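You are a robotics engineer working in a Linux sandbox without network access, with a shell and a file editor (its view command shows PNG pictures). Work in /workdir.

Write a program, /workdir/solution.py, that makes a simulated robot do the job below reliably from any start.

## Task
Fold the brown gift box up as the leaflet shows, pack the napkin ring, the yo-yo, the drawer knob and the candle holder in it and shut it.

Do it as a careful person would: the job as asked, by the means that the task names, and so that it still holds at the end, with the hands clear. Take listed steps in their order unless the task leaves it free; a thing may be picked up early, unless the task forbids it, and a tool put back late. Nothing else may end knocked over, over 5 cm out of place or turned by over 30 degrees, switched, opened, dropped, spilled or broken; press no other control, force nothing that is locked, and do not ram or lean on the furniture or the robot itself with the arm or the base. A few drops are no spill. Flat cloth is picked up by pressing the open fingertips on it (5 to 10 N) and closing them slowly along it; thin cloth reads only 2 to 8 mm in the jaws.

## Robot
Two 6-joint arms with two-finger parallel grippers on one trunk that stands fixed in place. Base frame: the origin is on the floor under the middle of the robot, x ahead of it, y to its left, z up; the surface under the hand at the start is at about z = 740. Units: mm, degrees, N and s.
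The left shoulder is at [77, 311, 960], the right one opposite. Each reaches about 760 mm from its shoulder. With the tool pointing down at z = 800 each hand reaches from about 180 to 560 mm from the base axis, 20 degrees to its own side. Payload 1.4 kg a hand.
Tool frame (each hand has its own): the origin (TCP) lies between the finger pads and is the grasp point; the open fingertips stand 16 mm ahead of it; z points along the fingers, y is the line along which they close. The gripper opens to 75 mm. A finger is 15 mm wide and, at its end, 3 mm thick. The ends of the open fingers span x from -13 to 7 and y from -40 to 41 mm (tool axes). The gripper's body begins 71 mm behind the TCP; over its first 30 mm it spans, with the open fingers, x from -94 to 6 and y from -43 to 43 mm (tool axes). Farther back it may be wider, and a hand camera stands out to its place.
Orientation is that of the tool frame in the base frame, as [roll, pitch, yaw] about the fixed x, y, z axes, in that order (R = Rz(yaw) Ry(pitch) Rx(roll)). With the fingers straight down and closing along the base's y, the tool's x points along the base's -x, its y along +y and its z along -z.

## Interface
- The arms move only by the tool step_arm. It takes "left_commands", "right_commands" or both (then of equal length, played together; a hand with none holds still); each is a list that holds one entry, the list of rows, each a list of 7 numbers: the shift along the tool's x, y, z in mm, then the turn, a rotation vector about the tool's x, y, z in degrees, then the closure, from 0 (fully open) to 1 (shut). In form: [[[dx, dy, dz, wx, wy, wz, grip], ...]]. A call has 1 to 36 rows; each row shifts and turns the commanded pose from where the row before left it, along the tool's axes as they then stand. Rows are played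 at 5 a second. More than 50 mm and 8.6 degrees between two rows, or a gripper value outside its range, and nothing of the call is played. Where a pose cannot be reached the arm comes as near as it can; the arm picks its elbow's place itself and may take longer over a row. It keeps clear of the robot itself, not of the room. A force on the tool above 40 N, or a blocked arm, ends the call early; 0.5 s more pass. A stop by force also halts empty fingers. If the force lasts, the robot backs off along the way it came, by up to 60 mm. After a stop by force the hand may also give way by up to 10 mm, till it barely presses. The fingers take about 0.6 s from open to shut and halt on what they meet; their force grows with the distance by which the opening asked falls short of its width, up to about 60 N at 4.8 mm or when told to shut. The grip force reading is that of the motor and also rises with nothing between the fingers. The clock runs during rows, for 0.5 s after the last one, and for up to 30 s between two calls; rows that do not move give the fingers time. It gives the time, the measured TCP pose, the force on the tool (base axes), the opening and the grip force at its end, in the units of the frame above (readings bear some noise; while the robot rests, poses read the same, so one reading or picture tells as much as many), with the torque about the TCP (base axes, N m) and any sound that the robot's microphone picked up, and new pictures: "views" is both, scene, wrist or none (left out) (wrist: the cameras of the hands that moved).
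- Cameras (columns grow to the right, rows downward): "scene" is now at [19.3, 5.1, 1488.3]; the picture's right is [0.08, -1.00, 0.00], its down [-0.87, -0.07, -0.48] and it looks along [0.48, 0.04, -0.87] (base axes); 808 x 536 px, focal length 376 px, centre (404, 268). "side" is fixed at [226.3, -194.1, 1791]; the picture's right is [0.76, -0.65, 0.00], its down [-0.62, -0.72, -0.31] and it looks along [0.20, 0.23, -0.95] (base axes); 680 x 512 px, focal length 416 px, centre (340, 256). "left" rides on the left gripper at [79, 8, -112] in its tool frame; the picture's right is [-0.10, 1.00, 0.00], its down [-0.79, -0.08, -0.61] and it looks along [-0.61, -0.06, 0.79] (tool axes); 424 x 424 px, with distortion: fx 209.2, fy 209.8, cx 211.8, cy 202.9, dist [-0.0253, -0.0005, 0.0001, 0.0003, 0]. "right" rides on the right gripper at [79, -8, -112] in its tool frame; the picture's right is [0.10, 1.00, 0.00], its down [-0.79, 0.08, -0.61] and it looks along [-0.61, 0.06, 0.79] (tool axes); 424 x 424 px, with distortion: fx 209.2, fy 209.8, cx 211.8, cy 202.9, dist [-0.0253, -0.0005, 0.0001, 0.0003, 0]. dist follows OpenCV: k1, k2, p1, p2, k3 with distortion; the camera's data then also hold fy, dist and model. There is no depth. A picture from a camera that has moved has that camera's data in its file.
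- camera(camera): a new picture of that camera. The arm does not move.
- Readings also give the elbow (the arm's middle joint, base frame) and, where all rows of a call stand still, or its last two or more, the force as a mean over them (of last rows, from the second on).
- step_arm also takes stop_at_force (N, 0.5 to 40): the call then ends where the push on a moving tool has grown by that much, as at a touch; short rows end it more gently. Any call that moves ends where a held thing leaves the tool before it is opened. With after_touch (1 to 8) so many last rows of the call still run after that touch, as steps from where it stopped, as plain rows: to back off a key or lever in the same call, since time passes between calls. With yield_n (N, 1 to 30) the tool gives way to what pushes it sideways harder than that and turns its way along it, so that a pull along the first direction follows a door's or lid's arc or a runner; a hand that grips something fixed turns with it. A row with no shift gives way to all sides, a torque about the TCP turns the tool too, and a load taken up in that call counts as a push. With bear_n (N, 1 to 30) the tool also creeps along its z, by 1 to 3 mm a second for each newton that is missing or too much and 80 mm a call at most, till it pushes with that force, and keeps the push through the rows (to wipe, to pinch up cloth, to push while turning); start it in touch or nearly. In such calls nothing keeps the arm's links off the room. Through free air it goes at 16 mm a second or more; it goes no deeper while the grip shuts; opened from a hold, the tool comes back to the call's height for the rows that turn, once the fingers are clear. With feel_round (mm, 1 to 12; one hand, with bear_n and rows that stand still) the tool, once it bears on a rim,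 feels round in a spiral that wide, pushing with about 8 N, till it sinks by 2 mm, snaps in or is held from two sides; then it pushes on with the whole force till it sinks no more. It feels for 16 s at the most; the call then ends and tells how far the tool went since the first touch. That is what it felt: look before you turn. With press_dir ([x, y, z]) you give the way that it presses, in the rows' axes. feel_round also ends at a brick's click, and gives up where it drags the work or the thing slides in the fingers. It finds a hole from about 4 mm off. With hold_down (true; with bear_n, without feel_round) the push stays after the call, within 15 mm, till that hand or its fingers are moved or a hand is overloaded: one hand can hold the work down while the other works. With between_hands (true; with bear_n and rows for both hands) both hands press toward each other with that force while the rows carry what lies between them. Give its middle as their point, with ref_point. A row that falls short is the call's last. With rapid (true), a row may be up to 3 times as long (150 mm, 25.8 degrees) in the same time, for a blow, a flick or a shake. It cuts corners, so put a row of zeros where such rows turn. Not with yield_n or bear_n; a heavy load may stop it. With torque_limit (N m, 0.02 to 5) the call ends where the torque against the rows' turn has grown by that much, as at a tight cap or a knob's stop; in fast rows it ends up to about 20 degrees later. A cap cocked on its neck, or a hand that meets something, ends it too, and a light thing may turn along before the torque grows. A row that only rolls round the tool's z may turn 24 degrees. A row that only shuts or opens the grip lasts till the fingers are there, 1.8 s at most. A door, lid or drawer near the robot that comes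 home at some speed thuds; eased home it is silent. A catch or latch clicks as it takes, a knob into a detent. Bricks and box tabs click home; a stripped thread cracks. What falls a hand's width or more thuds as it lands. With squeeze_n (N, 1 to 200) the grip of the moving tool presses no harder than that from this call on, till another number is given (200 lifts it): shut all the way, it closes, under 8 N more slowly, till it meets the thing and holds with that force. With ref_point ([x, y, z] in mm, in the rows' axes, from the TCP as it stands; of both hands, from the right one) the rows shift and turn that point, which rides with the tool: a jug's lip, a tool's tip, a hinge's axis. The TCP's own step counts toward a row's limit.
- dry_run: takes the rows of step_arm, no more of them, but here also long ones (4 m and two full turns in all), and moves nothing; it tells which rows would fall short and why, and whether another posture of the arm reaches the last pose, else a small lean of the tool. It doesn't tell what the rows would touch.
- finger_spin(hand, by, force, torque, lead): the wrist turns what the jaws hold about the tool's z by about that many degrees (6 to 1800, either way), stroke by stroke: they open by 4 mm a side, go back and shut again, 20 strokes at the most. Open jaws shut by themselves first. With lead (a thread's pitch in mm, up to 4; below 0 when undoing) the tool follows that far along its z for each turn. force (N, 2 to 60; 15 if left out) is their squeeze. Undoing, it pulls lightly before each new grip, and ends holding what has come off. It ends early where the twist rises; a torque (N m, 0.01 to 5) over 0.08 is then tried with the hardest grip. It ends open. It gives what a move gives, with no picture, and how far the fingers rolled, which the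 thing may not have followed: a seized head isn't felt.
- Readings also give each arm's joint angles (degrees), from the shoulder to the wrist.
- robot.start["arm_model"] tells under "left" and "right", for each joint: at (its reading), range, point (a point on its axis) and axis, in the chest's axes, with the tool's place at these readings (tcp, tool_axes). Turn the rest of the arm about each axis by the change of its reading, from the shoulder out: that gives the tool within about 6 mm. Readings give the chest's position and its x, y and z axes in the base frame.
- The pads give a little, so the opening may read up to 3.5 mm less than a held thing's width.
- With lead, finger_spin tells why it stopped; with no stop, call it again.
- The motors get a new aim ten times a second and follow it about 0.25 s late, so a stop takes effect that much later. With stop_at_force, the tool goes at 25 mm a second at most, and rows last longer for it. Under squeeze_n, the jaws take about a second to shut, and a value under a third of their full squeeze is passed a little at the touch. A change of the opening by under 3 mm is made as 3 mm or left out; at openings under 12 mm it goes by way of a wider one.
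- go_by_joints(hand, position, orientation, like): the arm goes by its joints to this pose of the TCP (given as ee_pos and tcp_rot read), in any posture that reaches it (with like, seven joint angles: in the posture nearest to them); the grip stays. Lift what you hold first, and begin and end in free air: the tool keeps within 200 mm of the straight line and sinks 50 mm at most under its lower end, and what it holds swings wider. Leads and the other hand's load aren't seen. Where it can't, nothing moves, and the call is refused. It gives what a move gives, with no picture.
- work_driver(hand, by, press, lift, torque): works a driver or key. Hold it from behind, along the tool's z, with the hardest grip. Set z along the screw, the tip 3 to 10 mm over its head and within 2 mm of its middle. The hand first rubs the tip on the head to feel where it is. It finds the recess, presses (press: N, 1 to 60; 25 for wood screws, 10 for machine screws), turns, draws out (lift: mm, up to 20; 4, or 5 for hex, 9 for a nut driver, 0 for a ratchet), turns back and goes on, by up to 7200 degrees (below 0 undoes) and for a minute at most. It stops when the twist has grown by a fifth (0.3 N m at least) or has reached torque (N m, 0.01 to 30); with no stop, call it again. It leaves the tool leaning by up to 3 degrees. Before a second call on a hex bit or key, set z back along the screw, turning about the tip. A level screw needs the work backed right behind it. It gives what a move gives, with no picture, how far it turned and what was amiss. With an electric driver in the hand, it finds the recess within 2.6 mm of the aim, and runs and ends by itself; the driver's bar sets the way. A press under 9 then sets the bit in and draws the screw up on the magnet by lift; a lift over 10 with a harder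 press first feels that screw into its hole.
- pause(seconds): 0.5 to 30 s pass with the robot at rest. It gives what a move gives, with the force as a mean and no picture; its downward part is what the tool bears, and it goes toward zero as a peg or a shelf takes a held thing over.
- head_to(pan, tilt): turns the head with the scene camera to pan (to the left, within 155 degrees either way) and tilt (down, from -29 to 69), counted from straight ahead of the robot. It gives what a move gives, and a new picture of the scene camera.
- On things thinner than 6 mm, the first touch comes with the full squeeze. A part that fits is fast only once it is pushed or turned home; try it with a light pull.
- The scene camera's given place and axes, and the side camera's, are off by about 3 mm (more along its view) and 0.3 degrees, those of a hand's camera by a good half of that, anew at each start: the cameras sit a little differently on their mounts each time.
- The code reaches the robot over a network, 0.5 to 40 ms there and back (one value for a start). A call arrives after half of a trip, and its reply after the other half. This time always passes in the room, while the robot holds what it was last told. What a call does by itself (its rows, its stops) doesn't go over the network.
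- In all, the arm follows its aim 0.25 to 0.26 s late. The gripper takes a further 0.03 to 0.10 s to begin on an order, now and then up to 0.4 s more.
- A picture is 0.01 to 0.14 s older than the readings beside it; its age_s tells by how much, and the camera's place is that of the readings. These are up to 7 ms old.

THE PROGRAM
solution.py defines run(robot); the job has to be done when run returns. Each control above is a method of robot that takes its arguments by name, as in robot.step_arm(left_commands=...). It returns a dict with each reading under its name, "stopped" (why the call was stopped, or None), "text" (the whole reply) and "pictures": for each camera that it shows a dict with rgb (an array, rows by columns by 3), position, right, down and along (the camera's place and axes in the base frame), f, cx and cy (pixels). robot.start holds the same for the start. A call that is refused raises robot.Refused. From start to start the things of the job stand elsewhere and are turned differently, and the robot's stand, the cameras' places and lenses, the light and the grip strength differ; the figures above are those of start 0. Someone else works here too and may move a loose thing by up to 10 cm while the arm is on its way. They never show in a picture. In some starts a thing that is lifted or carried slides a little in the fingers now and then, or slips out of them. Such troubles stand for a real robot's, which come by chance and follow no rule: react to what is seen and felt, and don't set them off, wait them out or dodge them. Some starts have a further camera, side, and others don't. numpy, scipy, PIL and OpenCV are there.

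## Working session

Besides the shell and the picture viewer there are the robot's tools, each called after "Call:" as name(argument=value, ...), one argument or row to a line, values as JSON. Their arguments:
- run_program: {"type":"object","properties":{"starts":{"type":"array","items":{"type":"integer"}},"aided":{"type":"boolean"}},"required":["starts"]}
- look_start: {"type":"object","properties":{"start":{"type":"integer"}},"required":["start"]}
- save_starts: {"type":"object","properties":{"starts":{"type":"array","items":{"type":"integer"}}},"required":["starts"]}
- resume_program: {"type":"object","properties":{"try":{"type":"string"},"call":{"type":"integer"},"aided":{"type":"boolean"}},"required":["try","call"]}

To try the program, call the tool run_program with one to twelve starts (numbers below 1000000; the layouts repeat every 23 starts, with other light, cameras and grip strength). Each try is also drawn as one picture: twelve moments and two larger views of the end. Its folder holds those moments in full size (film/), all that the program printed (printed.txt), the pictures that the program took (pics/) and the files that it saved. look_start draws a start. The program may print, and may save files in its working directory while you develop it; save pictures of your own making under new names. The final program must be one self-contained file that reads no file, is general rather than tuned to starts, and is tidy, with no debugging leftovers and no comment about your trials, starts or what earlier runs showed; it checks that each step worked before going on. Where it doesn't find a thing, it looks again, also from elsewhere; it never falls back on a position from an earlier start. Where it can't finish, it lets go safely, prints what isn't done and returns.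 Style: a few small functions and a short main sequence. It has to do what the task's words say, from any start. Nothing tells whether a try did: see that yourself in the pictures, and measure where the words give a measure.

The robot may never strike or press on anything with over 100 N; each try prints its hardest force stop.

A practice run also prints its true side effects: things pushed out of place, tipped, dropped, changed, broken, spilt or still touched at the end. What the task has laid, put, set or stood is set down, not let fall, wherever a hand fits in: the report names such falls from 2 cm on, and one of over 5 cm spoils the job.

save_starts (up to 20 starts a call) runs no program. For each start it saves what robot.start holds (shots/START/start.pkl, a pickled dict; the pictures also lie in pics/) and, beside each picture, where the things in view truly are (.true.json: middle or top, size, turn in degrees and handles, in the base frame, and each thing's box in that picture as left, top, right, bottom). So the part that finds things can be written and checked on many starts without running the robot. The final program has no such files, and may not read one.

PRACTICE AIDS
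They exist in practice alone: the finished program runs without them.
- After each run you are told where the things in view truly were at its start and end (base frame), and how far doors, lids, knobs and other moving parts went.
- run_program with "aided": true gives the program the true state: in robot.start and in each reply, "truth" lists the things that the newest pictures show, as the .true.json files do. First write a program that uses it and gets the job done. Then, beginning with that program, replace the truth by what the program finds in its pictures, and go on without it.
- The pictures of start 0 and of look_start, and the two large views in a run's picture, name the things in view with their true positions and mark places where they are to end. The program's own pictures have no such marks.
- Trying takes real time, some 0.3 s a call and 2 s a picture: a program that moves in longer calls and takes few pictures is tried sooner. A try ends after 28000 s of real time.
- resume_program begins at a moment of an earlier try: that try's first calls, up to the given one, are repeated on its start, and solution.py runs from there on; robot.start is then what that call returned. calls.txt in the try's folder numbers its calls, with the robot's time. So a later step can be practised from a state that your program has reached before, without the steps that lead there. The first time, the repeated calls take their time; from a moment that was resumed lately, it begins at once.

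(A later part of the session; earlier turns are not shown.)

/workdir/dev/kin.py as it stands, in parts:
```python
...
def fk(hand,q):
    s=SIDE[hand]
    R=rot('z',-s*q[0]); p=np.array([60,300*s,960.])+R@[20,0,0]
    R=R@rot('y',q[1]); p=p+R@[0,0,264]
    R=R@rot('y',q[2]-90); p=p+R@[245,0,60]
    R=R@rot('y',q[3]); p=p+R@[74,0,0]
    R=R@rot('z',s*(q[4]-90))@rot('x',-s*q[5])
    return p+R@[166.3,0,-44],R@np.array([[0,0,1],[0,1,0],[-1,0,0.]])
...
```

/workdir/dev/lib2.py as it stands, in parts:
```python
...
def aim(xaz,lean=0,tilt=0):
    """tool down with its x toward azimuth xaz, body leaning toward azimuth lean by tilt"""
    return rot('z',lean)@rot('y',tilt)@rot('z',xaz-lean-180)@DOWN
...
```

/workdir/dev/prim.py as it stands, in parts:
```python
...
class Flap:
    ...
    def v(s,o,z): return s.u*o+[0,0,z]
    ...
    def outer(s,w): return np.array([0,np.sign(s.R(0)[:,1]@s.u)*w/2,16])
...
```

```bash
mkdir -p /workdir/src; cd /workdir; cat > src/a_core.py <<'E'
"""Fold a mailer box from its flat blank, pack four things in it and shut it.

Millimetres, degrees and newtons throughout. The box's own frame has its origin under the
middle of the floor, y toward the lid and z up.
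"""
from collections import namedtuple

import cv2
import numpy as np
from scipy.optimize import least_squares
from scipy.spatial.transform import Rotation


class Failed(Exception):
    """A step did not work and could not be put right."""


# ---------------------------------------------------------------- geometry

TABLE = 740.0
X, Y, Z = np.eye(3)
SIDE = {"left": 1, "right": -1}
OTHER = {"left": "right", "right": "left"}


def cs(angle):
    return np.array([np.cos(np.radians(angle)), np.sin(np.radians(angle))])


def azimuth(v):
    return np.degrees(np.arctan2(v[1], v[0]))


def wrap(angle):
    return (angle + 180) % 360 - 180


def rot(axis, angle):
    (x, y, z), (c, s) = axis, cs(angle)
    return c * np.eye(3) + s * np.array([[0, -z, y], [z, 0, -x], [-y, x, 0]]) + (1 - c) * np.outer(axis, axis)


def rotvec(R):
    return Rotation.from_matrix(R).as_rotvec(degrees=True)


def matrix(v):
    return Rotation.from_rotvec(v, degrees=True).as_matrix()


def upright(heading):
    """The tool pointing down, its camera toward the given azimuth."""
    return rot(Z, heading) @ np.diag([1.0, -1, -1])


class Frame:
    """A frame on the table."""

    def __init__(self, x, y, yaw):
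        self.origin, self.yaw, self.R = np.array([x, y, TABLE]), yaw, rot(Z, yaw)

    def at(self, x, y, z=0):
        return self.origin + self.R @ (x, y, z)

    def sub(self, x, y, yaw):
        return Frame(*self.at(x, y)[:2], self.yaw + yaw)

    def local(self, point):
        return (point - self.origin) @ self.R


# ---------------------------------------------------------------- the arms

TIP = np.array([0, 0, 16.0])
JOINT_RANGE = np.array([[-148, -88, 14, -88, 2, -118], [173, 118, 175, 88, 178, 118]])
STIFFNESS = np.array([80, 80, 80, 17, 15, 15.0])  # N m / rad
FRICTION = np.array([0.3, 1.2, 0.95, 0.55, 0.7, 0.58])  # how far a joint trails its aim
BACKLASH = np.array([0.25, 0.1, 0, 0.25, 0.2, 0.35])
FLEX = 0.12  # share of a joint's yielding that its reading does not show
HULL = [((84, 0, -118), 35), ((-44, 0, -75), 70), ((-44, 0, -150), 48)]  # balls round the gripper

# The point `tip` of the tool is at `at`, the jaws are `gap` apart and the tool exerts `push`.
Way = namedtuple("Way", "at R gap push tip", defaults=(0, np.zeros(3), TIP))


def forward(hand, q):
    s = SIDE[hand]
    R = rot(Z, -s * q[0])
    p = np.array([60, 300 * s, 960]) + R @ (20, 0, 0)
    for bend, link in ((q[1], (0, 0, 264)), (q[2] - 90, (245, 0, 60)), (q[3], (74, 0, 0))):
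        R = R @ rot(Y, bend)
        p = p + R @ link
    R = R @ rot(Z, s * (q[4] - 90)) @ rot(X, -s * q[5])
    return p + R @ (166.3, 0, -44), R @ rot(Y, 90)


def inverse(hand, p, R):
    s = SIDE[hand]
    wrist = p - R @ (44, 0, 166.3) - (60, 300 * s, 960)
    L = rot(Z, -azimuth(wrist)) @ R
    swing, pitch = np.degrees(np.arcsin(L[1, 2])), azimuth((L[0, 2], -L[2, 2]))
    M = (rot(Y, pitch) @ rot(Z, swing)).T @ L
    reach = np.array([np.hypot(*wrist[:2]) - 20, wrist[2]]) - 74 * cs(-pitch)
    a, b, c = 264, np.hypot(245, 60), np.hypot(*reach)
    shoulder, elbow = np.degrees(np.arccos(np.clip(
        [(a * a + c * c - b * b) / (2 * a * c), (a * a + b * b - c * c) / (2 * a * b)], -1, 1)))
    q2, q3 = 90 - azimuth(reach) - shoulder, 180 + azimuth((245, 60)) - elbow
    return np.array([-s * azimuth(wrist), q2, q3, pitch + 90 - q2 - q3, 90 + s * swing,
                     -s * azimuth((-M[2, 0], M[1, 0]))])


def sag(q):
    """How far the joints bend under the arm's weight beyond what they read."""
    upper, fore, wrist = cs(q[1])[1], cs(q[1] + q[2] - 103.8)[0], cs(q[1] + q[2] + q[3] - 90)[0]
    return np.array([0, 0.5 * upper + 0.35 * fore + 0.1 * wrist, 0.3 * fore + 0.09 * wrist, 0.7 * wrist, 0, 0])


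def yielding(hand, q, way):
    """How far each joint's aim must lead for the tool to exert way.push."""
    if not way.push.any():
        return np.zeros(6)
    points = np.array([p + R @ way.tip for p, R in (forward(hand, q + d) for d in np.eye(7, 6) * 0.01)])
    return np.degrees((points[:6] - points[6]) @ way.push / 1000 / np.radians(0.01) / STIFFNESS)


def room(hand, ways):
    """The least room, in degrees or thirds of a millimetre, that the ways leave to the arm's limits."""
    least = 90
    for way in ways:
        q = inverse(hand, way.at - way.R @ way.tip, way.R)
        for q in (q, q + yielding(hand, q, way)):
            p, R = forward(hand, q)
            body = min(np.hypot(*np.maximum((p + R @ c)[::2] - (150, 830), 0)) - r for c, r in HULL)
            least = min(least, *(q - JOINT_RANGE[0] - (0, 0, 8, 0, 0, 0)), *(JOINT_RANGE[1] - q), body / 3)
    return least


def choose(hand, plan, options):
    """The first option whose ways plan(option) are well within reach, else the one that comes nearest."""
    return max(options, key=lambda option: min(room(hand, plan(option)), 7))


class Arm:
    """Turns true poses of one tool into rows that allow for the joints' offsets, friction and softness."""

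    def __init__(self, hand, reading):
        self.hand, self.offset, self.height = hand, np.zeros(6), 0.0
        self.sense, self.lead = np.zeros(6), np.zeros(6)
        self.read(reading)
        self.anchor(self.width)

    def read(self, reading):
        R = Rotation.from_euler("xyz", reading[self.hand + "_tcp_rot"], degrees=True).as_matrix()
        self.q = inverse(self.hand, np.array(reading[self.hand + "_ee_pos"]), R)
        self.width = reading[self.hand + "_gripper_width"]

    def bent(self, q):
        """The true joint angles, but for their offsets, at a reading."""
        return q + sag(q) - BACKLASH * self.sense - FLEX * self.lead

    def point(self, tip=TIP):
        p, R = forward(self.hand, self.bent(self.q) + self.offset)
        return p + R @ tip + self.height * Z

    def anchor(self, gap):
        """Take the arm to be hanging freely where it is read."""
        self.lead = np.zeros(6)
        self.aim = forward(self.hand, self.q + FRICTION * self.sense)
        self.goal = self.q - BACKLASH * self.sense
        self.way = Way(self.point(), forward(self.hand, self.bent(self.q) + self.offset)[1], gap)

    def rows(self, way):
        q = inverse(self.hand, way.at - way.R @ way.tip - self.height * Z, way.R)
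        q = q - self.offset - sag(q)
        self.sense = np.clip(self.sense + (q - self.goal) / 0.15, -1, 1)
        self.goal, self.way, self.lead = q, way, yielding(self.hand, q, way)
        q = q + (1 + FLEX) * self.lead + (FRICTION + BACKLASH) * self.sense
        (p0, R0), self.aim = self.aim, forward(self.hand, np.clip(q, JOINT_RANGE[0] + 1, JOINT_RANGE[1] - 1))
        shift, turn = self.aim[0] - p0, rotvec(R0.T @ self.aim[1])
        n = int(max(np.linalg.norm(shift) / 49, np.linalg.norm(turn) / 8.4)) + 1
        grip = float(np.clip(1 - way.gap / 75, 0, 1))
        return [[*map(float, shift @ R0 @ matrix(turn * k / n) / n), *map(float, turn / n), grip] for k in range(n)]

    def steps(self, ways, speed):
        """The ways cut into steps of one row each."""
        last, out = self.way, []
        for way in ways:
            start, turn = last.at + last.R @ (way.tip - last.tip), rotvec(last.R.T @ way.R)
            n = int(max(np.linalg.norm(way.at - start) / speed, np.linalg.norm(turn) / min(speed, 7),
                        np.linalg.norm(way.push - last.push) / 3)) + 1
            out += [Way(start + (way.at - start) * u, last.R @ matrix(turn * u), way.gap,
                        last.push + (way.push - last.push) * u, way.tip) for u in np.arange(1, n + 1) / n]
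            last = way
        return out


class Hands:
    """Moves the two arms along ways."""

    def __init__(self, robot):
        self.robot, self.arm = robot, {hand: Arm(hand, robot.start) for hand in SIDE}
        self.heard = ""

    def move(self, hand, ways, speed=35, wait=2, **limits):
        """Play the ways, at so many millimetres a row. False if the robot cut them short."""
        arm = self.arm[hand]
        rows = [row for step in arm.steps(ways, speed) for row in arm.rows(step)]
        rows += [[0] * 6 + rows[-1][6:]] * wait
        for k in range(0, len(rows), 36):
            reply = self.robot.step_arm(**{hand + "_commands": [rows[k:k + 36]]}, **limits)
            self.heard += reply["text"]
            for each in self.arm.values():
                each.read(reply)
            if reply["stopped"] or "out of reach" in reply["text"]:
                arm.anchor(arm.way.gap)
                return False
        return True

    def hover(self, hand, way):
        """Go to a way in free air and take out what the arm trails."""
        arm = self.arm[hand]
        for _ in range(4):
            self.move(hand, [way])
            if np.linalg.norm(arm.point(way.tip) - way.at) < 2:
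                break
            arm.anchor(way.gap)

    def touch(self, hand, way, force):
        """Come down on a surface and press on it; this tells the tool's true height."""
        arm, pressing = self.arm[hand], way._replace(push=-force * Z)
        self.move(hand, [way._replace(at=way.at - 2 * Z), pressing._replace(at=way.at - 2 * Z)], 8)
        error = way.at[2] - arm.point(way.tip)[2]
        if abs(error) > 12:
            return False
        arm.height += error
        arm.goal = arm.goal + 0
        arm.way = pressing
        q = inverse(hand, way.at - way.R @ way.tip - arm.height * Z, way.R)
        arm.goal = q - arm.offset - sag(q)
        return True

    def rise(self, hand, height):
        """Stop pushing and go straight up to a height above the table."""
        arm = self.arm[hand]
        free = arm.way._replace(push=np.zeros(3))
        if free.at[2] < TABLE + height or arm.way.push.any():
            self.move(hand, [free, free._replace(at=np.r_[free.at[:2], max(TABLE + height, free.at[2])])], 15)

    def travel(self, hand, way, height=75):
        """Go up, over to above the way, and down to it."""
        self.rise(hand, height)
        if way.at[2] < TABLE + height:
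            self.move(hand, [way._replace(at=np.r_[way.at[:2], TABLE + height])], wait=0)
        self.hover(hand, way)

    def withdraw(self, hand, height=75):
        """Leave the work to the other hand and the cameras."""
        s = SIDE[hand]
        self.rise(hand, height)
        self.move(hand, [Way(np.array([330, 330 * s, TABLE + 170]), upright(180), self.arm[hand].way.gap)])
E
cat > src/z_dev.py <<'E'


# ================= development rig (not part of the final program)
import pickle, glob, os
LOG = open('log.txt', 'w')
np.set_printoptions(precision=0, suppress=True, linewidth=200)
def log(*a): print(*a, file=LOG, flush=True)
BALLS = [((0, 0, 12), 6, 1), ((-10, 0, -20), 16, 1), ((-25, 0, -48), 24, 1)] + [((x, y, -78), 22, 0) for x in (-15, -44, -72) for y in (-22, 22)] + [((-44, 0, z), 32, 0) for z in (-110, -140, -170)] + [((84, 0, -118), 22, 0), ((20, 0, -105), 12, 0), ((50, 0, -105), 12, 0)]
def balls(p, R, gap):
    return np.array([[*(p + R @ (np.array(c) + [0, s * f * gap / 2, 0])), r] for c, r, f in BALLS for s in ((-1, 1) if f else (1,))])
class Counter:
    def __init__(s, robot): s.robot = robot; s.k = 0; s.start = robot.start; s.Refused = getattr(robot, 'Refused', Exception)
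    def __getattr__(s, a):
        f = getattr(s.robot, a)
        def call(**kw):
            r = f(**kw); s.k += 1
            if 'clock' in r: s.last = r
            return r
        return call
class Virtual:
    def __init__(s, n): s.start = pickle.load(open(f'/workdir/shots/{n}/start.pkl', 'rb')); s.n = n
class DevHands(Hands):
    verbose = 1
    def __init__(s, robot):
        s.virtual = isinstance(robot, Virtual)
        if 'left_ee_pos' in robot.start: super().__init__(Counter(robot))
        else: s.robot = Counter(robot)
    def move(s, hand, ways, speed=35, wait=2, **limits):
        import sys
        arm, oth = s.arm[hand], s.arm[OTHER[hand]]
        f = sys._getframe(1); names = []
        while f and len(names) < 2: names.append(f.f_code.co_name); f = f.f_back
        tag = hand[0] + ' ' + '<'.join(names)
        if s.virtual:
            st = arm.steps(ways, max(speed, 15)); m = min((room(hand, [w]), i) for i, w in enumerate(st)); d = 999
            O = balls(*oth.aim, oth.way.gap)
            for w in st:
                arm.rows(w); A = balls(*arm.aim, w.gap)
                d = min(d, (np.linalg.norm(A[:, None, :3] - O[None, :, :3], axis=2) - A[:, 3:] - O[:, 3]).min())
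            arm.q = arm.goal + FLEX * arm.lead + BACKLASH * arm.sense
            if m[0] < 3 or d < 12:
                w = st[m[1]]; log('!!', tag, f'room {m[0]:.0f} arms {d:.0f}', w.at, inverse(hand, w.at - w.R @ w.tip, w.R))
            return True
        h0 = len(s.heard); ok = super().move(hand, ways, speed, wait, **limits); w = ways[-1]; B = s.job.box
        extra = [l for l in s.heard[h0:].replace('clock', '\nclock').split('\n') if l and not l.startswith(('left_', 'right_', 'chest', 'head', 'clock', 'stops so far')) and 'joints allow' not in l]
        if extra: log('   TEXT', extra)
        if not ok or (s.verbose and names[0] not in ('hover', 'rise', 'travel', 'withdraw')) or s.verbose > 1:
            log(f"{s.robot.last['clock']:.0f}", tag, B.local(arm.point(w.tip)), 'e', (arm.point(w.tip) - w.at) @ B.R, 'F', np.array(s.robot.last[hand + '_wrist_force']) @ B.R, f'w{arm.width:.1f}', '' if ok else 'STOP')
        return ok
    def touch(s, hand, way, force):
        ok = super().touch(hand, way, force)
        if not s.virtual and (s.verbose or not ok): log('   height', hand[0], round(s.arm[hand].height, 1), '' if ok else 'BAD')
        return ok
class Dev:
    """mixin: truth, snapshots, marks"""
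    n = 0
    def note(s, r):
        t = r.get('truth') or []
        t = t['things'] if isinstance(t, dict) else t
        seen = {x['name'].replace('brown gift box ', '').replace('brown gift ', ''): x for x in t}
        s.T = {**getattr(s, 'T', {}), **seen}; return seen
    def snap(s, *cams, tag=''):
        if s.hands.virtual: return {}
        seen = {}
        for c in cams:
            r = s.hands.robot.camera(camera=c); pickle.dump(r, open(f'snap{s.n:03d}_{c}.pkl', 'wb')); seen.update(s.note(r))
        ab = lambda n: ''.join(w[0] for w in n.split()).upper() if n != 'lid' else 'LID'
        b = seen.get('box')
        log(f'   #{s.n}', tag, *((b['centre'], b['yaw'], b['tilt']) if b else '?'), ' '.join(f"{ab(n)}={t['now']:.0f}" for n, t in sorted(seen.items()) if 'now' in t and abs(t['now']) > 1.5))
        s.n += 1; return seen
    def reframe(s, *cams):
        b = s.snap(*cams).get('box')
        if b: s.box = Frame(*b['centre'][:2], b['yaw'])
    def mark(s, name):
        if s.hands.virtual: return log('--', name)
        log('MARK', name, 'call', s.hands.robot.k)
        pickle.dump({'job': {k: v for k, v in s.__dict__.items() if k not in ('hands', 'robot', 'box')}, 'box': (*s.box.origin[:2], s.box.yaw), 'k': s.hands.robot.k,
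                     'arms': {h: {**a.__dict__, 'way': tuple(a.way)} for h, a in s.hands.arm.items()}}, open(f'mark_{name}.pkl', 'wb'))
    def load(s, run, name):
        d = pickle.load(open(glob.glob(f'/workdir/runs/{run}_*/mark_{name}.pkl')[0], 'rb'))
        s.__dict__.update(d['job']); s.box = Frame(*d['box']); s.n = 0; s.hands.robot.k = d['k']; s.hands.arm = {}; s.hands.heard = ''
        for h, a in d['arms'].items():
            s.hands.arm[h] = Arm.__new__(Arm); s.hands.arm[h].__dict__.update({**a, 'way': Way(*a['way'])})
E
python3 - <<'E'
import sys
exec(open('/workdir/src/a_core.py').read())
sys.path.insert(0,'/workdir/dev'); import kin
r=np.random.default_rng(0)
for h in SIDE:
  for k in range(3):
    q=np.array([10,30,90,20,80,10.])+r.uniform(-30,30,6); p,R=forward(h,q); p2,R2=kin.fk(h,q)
    print(abs(p-p2).max().round(4),abs(R-R2).max().round(4),abs(inverse(h,p,R)-q).max().round(4))
print(upright(180).round(1))
E
```

```text
0.0 0.0 0.0
0.0 0.0 0.0
0.0 0.0 0.0
0.0 0.0 0.0
0.0 0.0 0.0
0.0 0.0 0.0
[[-1.  0.  0.]
 [ 0.  1.  0.]
 [ 0.  0. -1.]]
```

```bash
cd /workdir; ls -la . src dev; cat src/a_core.py; cat src/z_dev.py
```

```text
.:
total 80
drwxr-xr-x 10 agent agent  4096 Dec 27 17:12 .
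drwxr-xr-x 22 root  root   4096 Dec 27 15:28 ..
drwxr-xr-x  2 agent agent  4096 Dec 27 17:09 __pycache__
drwxr-xr-x  2 agent agent  4096 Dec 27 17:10 dev
-rwxr-xr-x  1 agent agent   187 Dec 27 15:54 lg.sh
-rwxr-xr-x  1 agent agent   145 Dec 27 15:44 mk.sh
drwxr-xr-x  2 agent agent  4096 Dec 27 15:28 pics
drwxr-xr-x 37 agent agent  4096 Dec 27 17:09 runs
drwxr-xr-x 25 agent agent  4096 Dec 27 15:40 shots
-rw-r--r--  1 agent agent 20629 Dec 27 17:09 solution.py
drwxr-xr-x  2 agent agent  4096 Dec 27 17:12 src
drwxr-xr-x  3 agent agent  4096 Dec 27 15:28 start0
-rw-r--r--  1 agent agent  1178 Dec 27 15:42 stats.py
drwxr-xr-x  2 agent agent  4096 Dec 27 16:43 v

dev:
total 212
drwxr-xr-x  2 agent agent  4096 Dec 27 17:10 .
drwxr-xr-x 10 agent agent  4096 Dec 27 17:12 ..
-rw-r--r--  1 agent agent 60516 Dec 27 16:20 calfit.pkl
-rw-r--r--  1 agent agent  1166 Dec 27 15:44 e1.py
-rw-r--r--  1 agent agent  1248 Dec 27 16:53 e10.py
-rw-r--r--  1 agent agent   638 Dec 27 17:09 e11.py
-rw-r--r--  1 agent agent  1042 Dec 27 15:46 e2.py
-rw-r--r--  1 agent agent  1516 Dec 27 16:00 e3.py
-rw-r--r--  1 agent agent   880 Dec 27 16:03 e4.py
-rw-r--r--  1 agent agent   375 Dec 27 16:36 e5.py
-rw-r--r--  1 agent agent   795 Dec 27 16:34 e6.py
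-rw-r--r--  1 agent agent   862 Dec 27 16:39 e7.py
-rw-r--r--  1 agent agent  1220 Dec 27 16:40 e8.py
-rw-r--r--  1 agent agent   929 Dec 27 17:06 e9.py
-rw-r--r--  1 agent agent  1996 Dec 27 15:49 kin.py
-rw-r--r--  1 agent agent  1902 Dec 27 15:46 lib0.py
-rw-r--r--  1 agent agent  8251 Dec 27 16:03 lib1.py
-rw-r--r--  1 agent agent 11206 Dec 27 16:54 lib2.py
-rw-r--r--  1 agent agent   622 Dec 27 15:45 mont.py
-rw-r--r--  1 agent agent   230 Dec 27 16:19 pre.py
-rw-r--r--  1 agent agent  4454 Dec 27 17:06 prim.py
-rw-r--r--  1 agent agent   939 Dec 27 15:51 show.py
-rw-r--r--  1 agent agent  1215 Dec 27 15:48 t1.py
-rw-r--r--  1 agent agent   542 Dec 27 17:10 t10.py
-rw-r--r--  1 agent agent  1985 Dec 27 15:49 t2.py
-rw-r--r--  1 agent agent  1067 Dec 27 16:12 t3.py
-rw-r--r--  1 agent agent   843 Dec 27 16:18 t4.py
-rw-r--r--  1 agent agent   873 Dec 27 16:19 t5.py
-rw-r--r--  1 agent agent  2610 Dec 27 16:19 t6.py
-rw-r--r--  1 agent agent   786 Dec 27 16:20 t7.py
-rw-r--r--  1 agent agent  1615 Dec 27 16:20 t8.py
-rw-r--r--  1 agent agent   779 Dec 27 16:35 t9.py
-rw-r--r--  1 agent agent   835 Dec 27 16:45 top.py
-rw-r--r--  1 agent agent  2613 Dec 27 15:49 vis0.py

src:
total 28
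drwxr-xr-x  2 agent agent  4096 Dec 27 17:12 .
drwxr-xr-x 10 agent agent  4096 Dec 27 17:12 ..
-rw-r--r--  1 agent agent 10561 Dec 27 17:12 a_core.py
-rw-r--r--  1 agent agent  5039 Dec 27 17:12 z_dev.py
"""Fold a mailer box from its flat blank, pack four things in it and shut it.

Millimetres, degrees and newtons throughout. The box's own frame has its origin under the
middle of the floor, y toward the lid and z up.
"""
from collections import namedtuple

import cv2
import numpy as np
from scipy.optimize import least_squares
from scipy.spatial.transform import Rotation


class Failed(Exception):
    """A step did not work and could not be put right."""


# ---------------------------------------------------------------- geometry

TABLE = 740.0
X, Y, Z = np.eye(3)
SIDE = {"left": 1, "right": -1}
OTHER = {"left": "right", "right": "left"}


def cs(angle):
    return np.array([np.cos(np.radians(angle)), np.sin(np.radians(angle))])


def azimuth(v):
    return np.degrees(np.arctan2(v[1], v[0]))


def wrap(angle):
    return (angle + 180) % 360 - 180


def rot(axis, angle):
    (x, y, z), (c, s) = axis, cs(angle)
    return c * np.eye(3) + s * np.array([[0, -z, y], [z, 0, -x], [-y, x, 0]]) + (1 - c) * np.outer(axis, axis)


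def rotvec(R):
    return Rotation.from_matrix(R).as_rotvec(degrees=True)


def matrix(v):
    return Rotation.from_rotvec(v, degrees=True).as_matrix()


def upright(heading):
    """The tool pointing down, its camera toward the given azimuth."""
    return rot(Z, heading) @ np.diag([1.0, -1, -1])


class Frame:
    """A frame on the table."""

    def __init__(self, x, y, yaw):
        self.origin, self.yaw, self.R = np.array([x, y, TABLE]), yaw, rot(Z, yaw)

    def at(self, x, y, z=0):
        return self.origin + self.R @ (x, y, z)

    def sub(self, x, y, yaw):
        return Frame(*self.at(x, y)[:2], self.yaw + yaw)

    def local(self, point):
        return (point - self.origin) @ self.R


# ---------------------------------------------------------------- the arms

TIP = np.array([0, 0, 16.0])
JOINT_RANGE = np.array([[-148, -88, 14, -88, 2, -118], [173, 118, 175, 88, 178, 118]])
STIFFNESS = np.array([80, 80, 80, 17, 15, 15.0])  # N m / rad
FRICTION = np.array([0.3, 1.2, 0.95, 0.55, 0.7, 0.58])  # how far a joint trails its aim
BACKLASH = np.array([0.25, 0.1, 0, 0.25, 0.2, 0.35])
FLEX = 0.12  # share of a joint's yielding that its reading does not show
HULL = [((84, 0, -118), 35), ((-44, 0, -75), 70), ((-44, 0, -150), 48)]  # balls round the gripper

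# The point `tip` of the tool is at `at`, the jaws are `gap` apart and the tool exerts `push`.
Way = namedtuple("Way", "at R gap push tip", defaults=(0, np.zeros(3), TIP))


def forward(hand, q):
    s = SIDE[hand]
    R = rot(Z, -s * q[0])
    p = np.array([60, 300 * s, 960]) + R @ (20, 0, 0)
    for bend, link in ((q[1], (0, 0, 264)), (q[2] - 90, (245, 0, 60)), (q[3], (74, 0, 0))):
        R = R @ rot(Y, bend)
        p = p + R @ link
    R = R @ rot(Z, s * (q[4] - 90)) @ rot(X, -s * q[5])
    return p + R @ (166.3, 0, -44), R @ rot(Y, 90)


def inverse(hand, p, R):
    s = SIDE[hand]
    wrist = p - R @ (44, 0, 166.3) - (60, 300 * s, 960)
    L = rot(Z, -azimuth(wrist)) @ R
    swing, pitch = np.degrees(np.arcsin(L[1, 2])), azimuth((L[0, 2], -L[2, 2]))
    M = (rot(Y, pitch) @ rot(Z, swing)).T @ L
    reach = np.array([np.hypot(*wrist[:2]) - 20, wrist[2]]) - 74 * cs(-pitch)
    a, b, c = 264, np.hypot(245, 60), np.hypot(*reach)
    shoulder, elbow = np.degrees(np.arccos(np.clip(
        [(a * a + c * c - b * b) / (2 * a * c), (a * a + b * b - c * c) / (2 * a * b)], -1, 1)))
    q2, q3 = 90 - azimuth(reach) - shoulder, 180 + azimuth((245, 60)) - elbow
    return np.array([-s * azimuth(wrist), q2, q3, pitch + 90 - q2 - q3, 90 + s * swing,
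                     -s * azimuth((-M[2, 0], M[1, 0]))])


def sag(q):
    """How far the joints bend under the arm's weight beyond what they read."""
    upper, fore, wrist = cs(q[1])[1], cs(q[1] + q[2] - 103.8)[0], cs(q[1] + q[2] + q[3] - 90)[0]
    return np.array([0, 0.5 * upper + 0.35 * fore + 0.1 * wrist, 0.3 * fore + 0.09 * wrist, 0.7 * wrist, 0, 0])


def yielding(hand, q, way):
    """How far each joint's aim must lead for the tool to exert way.push."""
    if not way.push.any():
        return np.zeros(6)
    points = np.array([p + R @ way.tip for p, R in (forward(hand, q + d) for d in np.eye(7, 6) * 0.01)])
    return np.degrees((points[:6] - points[6]) @ way.push / 1000 / np.radians(0.01) / STIFFNESS)


def room(hand, ways):
    """The least room, in degrees or thirds of a millimetre, that the ways leave to the arm's limits."""
    least = 90
    for way in ways:
        q = inverse(hand, way.at - way.R @ way.tip, way.R)
        for q in (q, q + yielding(hand, q, way)):
            p, R = forward(hand, q)
            body = min(np.hypot(*np.maximum((p + R @ c)[::2] - (150, 830), 0)) - r for c, r in HULL)
            least = min(least, *(q - JOINT_RANGE[0] - (0, 0, 8, 0, 0, 0)), *(JOINT_RANGE[1] - q), body / 3)
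    return least


def choose(hand, plan, options):
    """The first option whose ways plan(option) are well within reach, else the one that comes nearest."""
    return max(options, key=lambda option: min(room(hand, plan(option)), 7))


class Arm:
    """Turns true poses of one tool into rows that allow for the joints' offsets, friction and softness."""

    def __init__(self, hand, reading):
        self.hand, self.offset, self.height = hand, np.zeros(6), 0.0
        self.sense, self.lead = np.zeros(6), np.zeros(6)
        self.read(reading)
        self.anchor(self.width)

    def read(self, reading):
        R = Rotation.from_euler("xyz", reading[self.hand + "_tcp_rot"], degrees=True).as_matrix()
        self.q = inverse(self.hand, np.array(reading[self.hand + "_ee_pos"]), R)
        self.width = reading[self.hand + "_gripper_width"]

    def bent(self, q):
        """The true joint angles, but for their offsets, at a reading."""
        return q + sag(q) - BACKLASH * self.sense - FLEX * self.lead

    def point(self, tip=TIP):
        p, R = forward(self.hand, self.bent(self.q) + self.offset)
        return p + R @ tip + self.height * Z

    def anchor(self, gap):
        """Take the arm to be hanging freely where it is read."""
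        self.lead = np.zeros(6)
        self.aim = forward(self.hand, self.q + FRICTION * self.sense)
        self.goal = self.q - BACKLASH * self.sense
        self.way = Way(self.point(), forward(self.hand, self.bent(self.q) + self.offset)[1], gap)

    def rows(self, way):
        q = inverse(self.hand, way.at - way.R @ way.tip - self.height * Z, way.R)
        q = q - self.offset - sag(q)
        self.sense = np.clip(self.sense + (q - self.goal) / 0.15, -1, 1)
        self.goal, self.way, self.lead = q, way, yielding(self.hand, q, way)
        q = q + (1 + FLEX) * self.lead + (FRICTION + BACKLASH) * self.sense
        (p0, R0), self.aim = self.aim, forward(self.hand, np.clip(q, JOINT_RANGE[0] + 1, JOINT_RANGE[1] - 1))
        shift, turn = self.aim[0] - p0, rotvec(R0.T @ self.aim[1])
        n = int(max(np.linalg.norm(shift) / 49, np.linalg.norm(turn) / 8.4)) + 1
        grip = float(np.clip(1 - way.gap / 75, 0, 1))
        return [[*map(float, shift @ R0 @ matrix(turn * k / n) / n), *map(float, turn / n), grip] for k in range(n)]

    def steps(self, ways, speed):
        """The ways cut into steps of one row each."""
        last, out = self.way, []
        for way in ways:
            start, turn = last.at + last.R @ (way.tip - last.tip), rotvec(last.R.T @ way.R)
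            n = int(max(np.linalg.norm(way.at - start) / speed, np.linalg.norm(turn) / min(speed, 7),
                        np.linalg.norm(way.push - last.push) / 3)) + 1
            out += [Way(start + (way.at - start) * u, last.R @ matrix(turn * u), way.gap,
                        last.push + (way.push - last.push) * u, way.tip) for u in np.arange(1, n + 1) / n]
            last = way
        return out


class Hands:
    """Moves the two arms along ways."""

    def __init__(self, robot):
        self.robot, self.arm = robot, {hand: Arm(hand, robot.start) for hand in SIDE}
        self.heard = ""

    def move(self, hand, ways, speed=35, wait=2, **limits):
        """Play the ways, at so many millimetres a row. False if the robot cut them short."""
        arm = self.arm[hand]
        rows = [row for step in arm.steps(ways, speed) for row in arm.rows(step)]
        rows += [[0] * 6 + rows[-1][6:]] * wait
        for k in range(0, len(rows), 36):
            reply = self.robot.step_arm(**{hand + "_commands": [rows[k:k + 36]]}, **limits)
            self.heard += reply["text"]
            for each in self.arm.values():
                each.read(reply)
            if reply["stopped"] or "out of reach" in reply["text"]:
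                arm.anchor(arm.way.gap)
                return False
        return True

    def hover(self, hand, way):
        """Go to a way in free air and take out what the arm trails."""
        arm = self.arm[hand]
        for _ in range(4):
            self.move(hand, [way])
            if np.linalg.norm(arm.point(way.tip) - way.at) < 2:
                break
            arm.anchor(way.gap)

    def touch(self, hand, way, force):
        """Come down on a surface and press on it; this tells the tool's true height."""
        arm, pressing = self.arm[hand], way._replace(push=-force * Z)
        self.move(hand, [way._replace(at=way.at - 2 * Z), pressing._replace(at=way.at - 2 * Z)], 8)
        error = way.at[2] - arm.point(way.tip)[2]
        if abs(error) > 12:
            return False
        arm.height += error
        arm.goal = arm.goal + 0
        arm.way = pressing
        q = inverse(hand, way.at - way.R @ way.tip - arm.height * Z, way.R)
        arm.goal = q - arm.offset - sag(q)
        return True

    def rise(self, hand, height):
        """Stop pushing and go straight up to a height above the table."""
        arm = self.arm[hand]
        free = arm.way._replace(push=np.zeros(3))
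        if free.at[2] < TABLE + height or arm.way.push.any():
            self.move(hand, [free, free._replace(at=np.r_[free.at[:2], max(TABLE + height, free.at[2])])], 15)

    def travel(self, hand, way, height=75):
        """Go up, over to above the way, and down to it."""
        self.rise(hand, height)
        if way.at[2] < TABLE + height:
            self.move(hand, [way._replace(at=np.r_[way.at[:2], TABLE + height])], wait=0)
        self.hover(hand, way)

    def withdraw(self, hand, height=75):
        """Leave the work to the other hand and the cameras."""
        s = SIDE[hand]
        self.rise(hand, height)
        self.move(hand, [Way(np.array([330, 330 * s, TABLE + 170]), upright(180), self.arm[hand].way.gap)])


# ================= development rig (not part of the final program)
import pickle, glob, os
LOG = open('log.txt', 'w')
np.set_printoptions(precision=0, suppress=True, linewidth=200)
def log(*a): print(*a, file=LOG, flush=True)
BALLS = [((0, 0, 12), 6, 1), ((-10, 0, -20), 16, 1), ((-25, 0, -48), 24, 1)] + [((x, y, -78), 22, 0) for x in (-15, -44, -72) for y in (-22, 22)] + [((-44, 0, z), 32, 0) for z in (-110, -140, -170)] + [((84, 0, -118), 22, 0), ((20, 0, -105), 12, 0), ((50, 0, -105), 12, 0)]
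def balls(p, R, gap):
    return np.array([[*(p + R @ (np.array(c) + [0, s * f * gap / 2, 0])), r] for c, r, f in BALLS for s in ((-1, 1) if f else (1,))])
class Counter:
    def __init__(s, robot): s.robot = robot; s.k = 0; s.start = robot.start; s.Refused = getattr(robot, 'Refused', Exception)
    def __getattr__(s, a):
        f = getattr(s.robot, a)
        def call(**kw):
            r = f(**kw); s.k += 1
            if 'clock' in r: s.last = r
            return r
        return call
class Virtual:
    def __init__(s, n): s.start = pickle.load(open(f'/workdir/shots/{n}/start.pkl', 'rb')); s.n = n
class DevHands(Hands):
    verbose = 1
    def __init__(s, robot):
        s.virtual = isinstance(robot, Virtual)
        if 'left_ee_pos' in robot.start: super().__init__(Counter(robot))
        else: s.robot = Counter(robot)
    def move(s, hand, ways, speed=35, wait=2, **limits):
        import sys
        arm, oth = s.arm[hand], s.arm[OTHER[hand]]
        f = sys._getframe(1); names = []
        while f and len(names) < 2: names.append(f.f_code.co_name); f = f.f_back
        tag = hand[0] + ' ' + '<'.join(names)
        if s.virtual:
            st = arm.steps(ways, max(speed, 15)); m = min((room(hand, [w]), i) for i, w in enumerate(st)); d = 999
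            O = balls(*oth.aim, oth.way.gap)
            for w in st:
                arm.rows(w); A = balls(*arm.aim, w.gap)
                d = min(d, (np.linalg.norm(A[:, None, :3] - O[None, :, :3], axis=2) - A[:, 3:] - O[:, 3]).min())
            arm.q = arm.goal + FLEX * arm.lead + BACKLASH * arm.sense
            if m[0] < 3 or d < 12:
                w = st[m[1]]; log('!!', tag, f'room {m[0]:.0f} arms {d:.0f}', w.at, inverse(hand, w.at - w.R @ w.tip, w.R))
            return True
        h0 = len(s.heard); ok = super().move(hand, ways, speed, wait, **limits); w = ways[-1]; B = s.job.box
        extra = [l for l in s.heard[h0:].replace('clock', '\nclock').split('\n') if l and not l.startswith(('left_', 'right_', 'chest', 'head', 'clock', 'stops so far')) and 'joints allow' not in l]
        if extra: log('   TEXT', extra)
        if not ok or (s.verbose and names[0] not in ('hover', 'rise', 'travel', 'withdraw')) or s.verbose > 1:
            log(f"{s.robot.last['clock']:.0f}", tag, B.local(arm.point(w.tip)), 'e', (arm.point(w.tip) - w.at) @ B.R, 'F', np.array(s.robot.last[hand + '_wrist_force']) @ B.R, f'w{arm.width:.1f}', '' if ok else 'STOP')
        return ok
    def touch(s, hand, way, force):
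        ok = super().touch(hand, way, force)
        if not s.virtual and (s.verbose or not ok): log('   height', hand[0], round(s.arm[hand].height, 1), '' if ok else 'BAD')
        return ok
class Dev:
    """mixin: truth, snapshots, marks"""
    n = 0
    def note(s, r):
        t = r.get('truth') or []
        t = t['things'] if isinstance(t, dict) else t
        seen = {x['name'].replace('brown gift box ', '').replace('brown gift ', ''): x for x in t}
        s.T = {**getattr(s, 'T', {}), **seen}; return seen
    def snap(s, *cams, tag=''):
        if s.hands.virtual: return {}
        seen = {}
        for c in cams:
            r = s.hands.robot.camera(camera=c); pickle.dump(r, open(f'snap{s.n:03d}_{c}.pkl', 'wb')); seen.update(s.note(r))
        ab = lambda n: ''.join(w[0] for w in n.split()).upper() if n != 'lid' else 'LID'
        b = seen.get('box')
        log(f'   #{s.n}', tag, *((b['centre'], b['yaw'], b['tilt']) if b else '?'), ' '.join(f"{ab(n)}={t['now']:.0f}" for n, t in sorted(seen.items()) if 'now' in t and abs(t['now']) > 1.5))
        s.n += 1; return seen
    def reframe(s, *cams):
        b = s.snap(*cams).get('box')
        if b: s.box = Frame(*b['centre'][:2], b['yaw'])
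    def mark(s, name):
        if s.hands.virtual: return log('--', name)
        log('MARK', name, 'call', s.hands.robot.k)
        pickle.dump({'job': {k: v for k, v in s.__dict__.items() if k not in ('hands', 'robot', 'box')}, 'box': (*s.box.origin[:2], s.box.yaw), 'k': s.hands.robot.k,
                     'arms': {h: {**a.__dict__, 'way': tuple(a.way)} for h, a in s.hands.arm.items()}}, open(f'mark_{name}.pkl', 'wb'))
    def load(s, run, name):
        d = pickle.load(open(glob.glob(f'/workdir/runs/{run}_*/mark_{name}.pkl')[0], 'rb'))
        s.__dict__.update(d['job']); s.box = Frame(*d['box']); s.n = 0; s.hands.robot.k = d['k']; s.hands.arm = {}; s.hands.heard = ''
        for h, a in d['arms'].items():
            s.hands.arm[h] = Arm.__new__(Arm); s.hands.arm[h].__dict__.update({**a, 'way': Way(*a['way'])})
```

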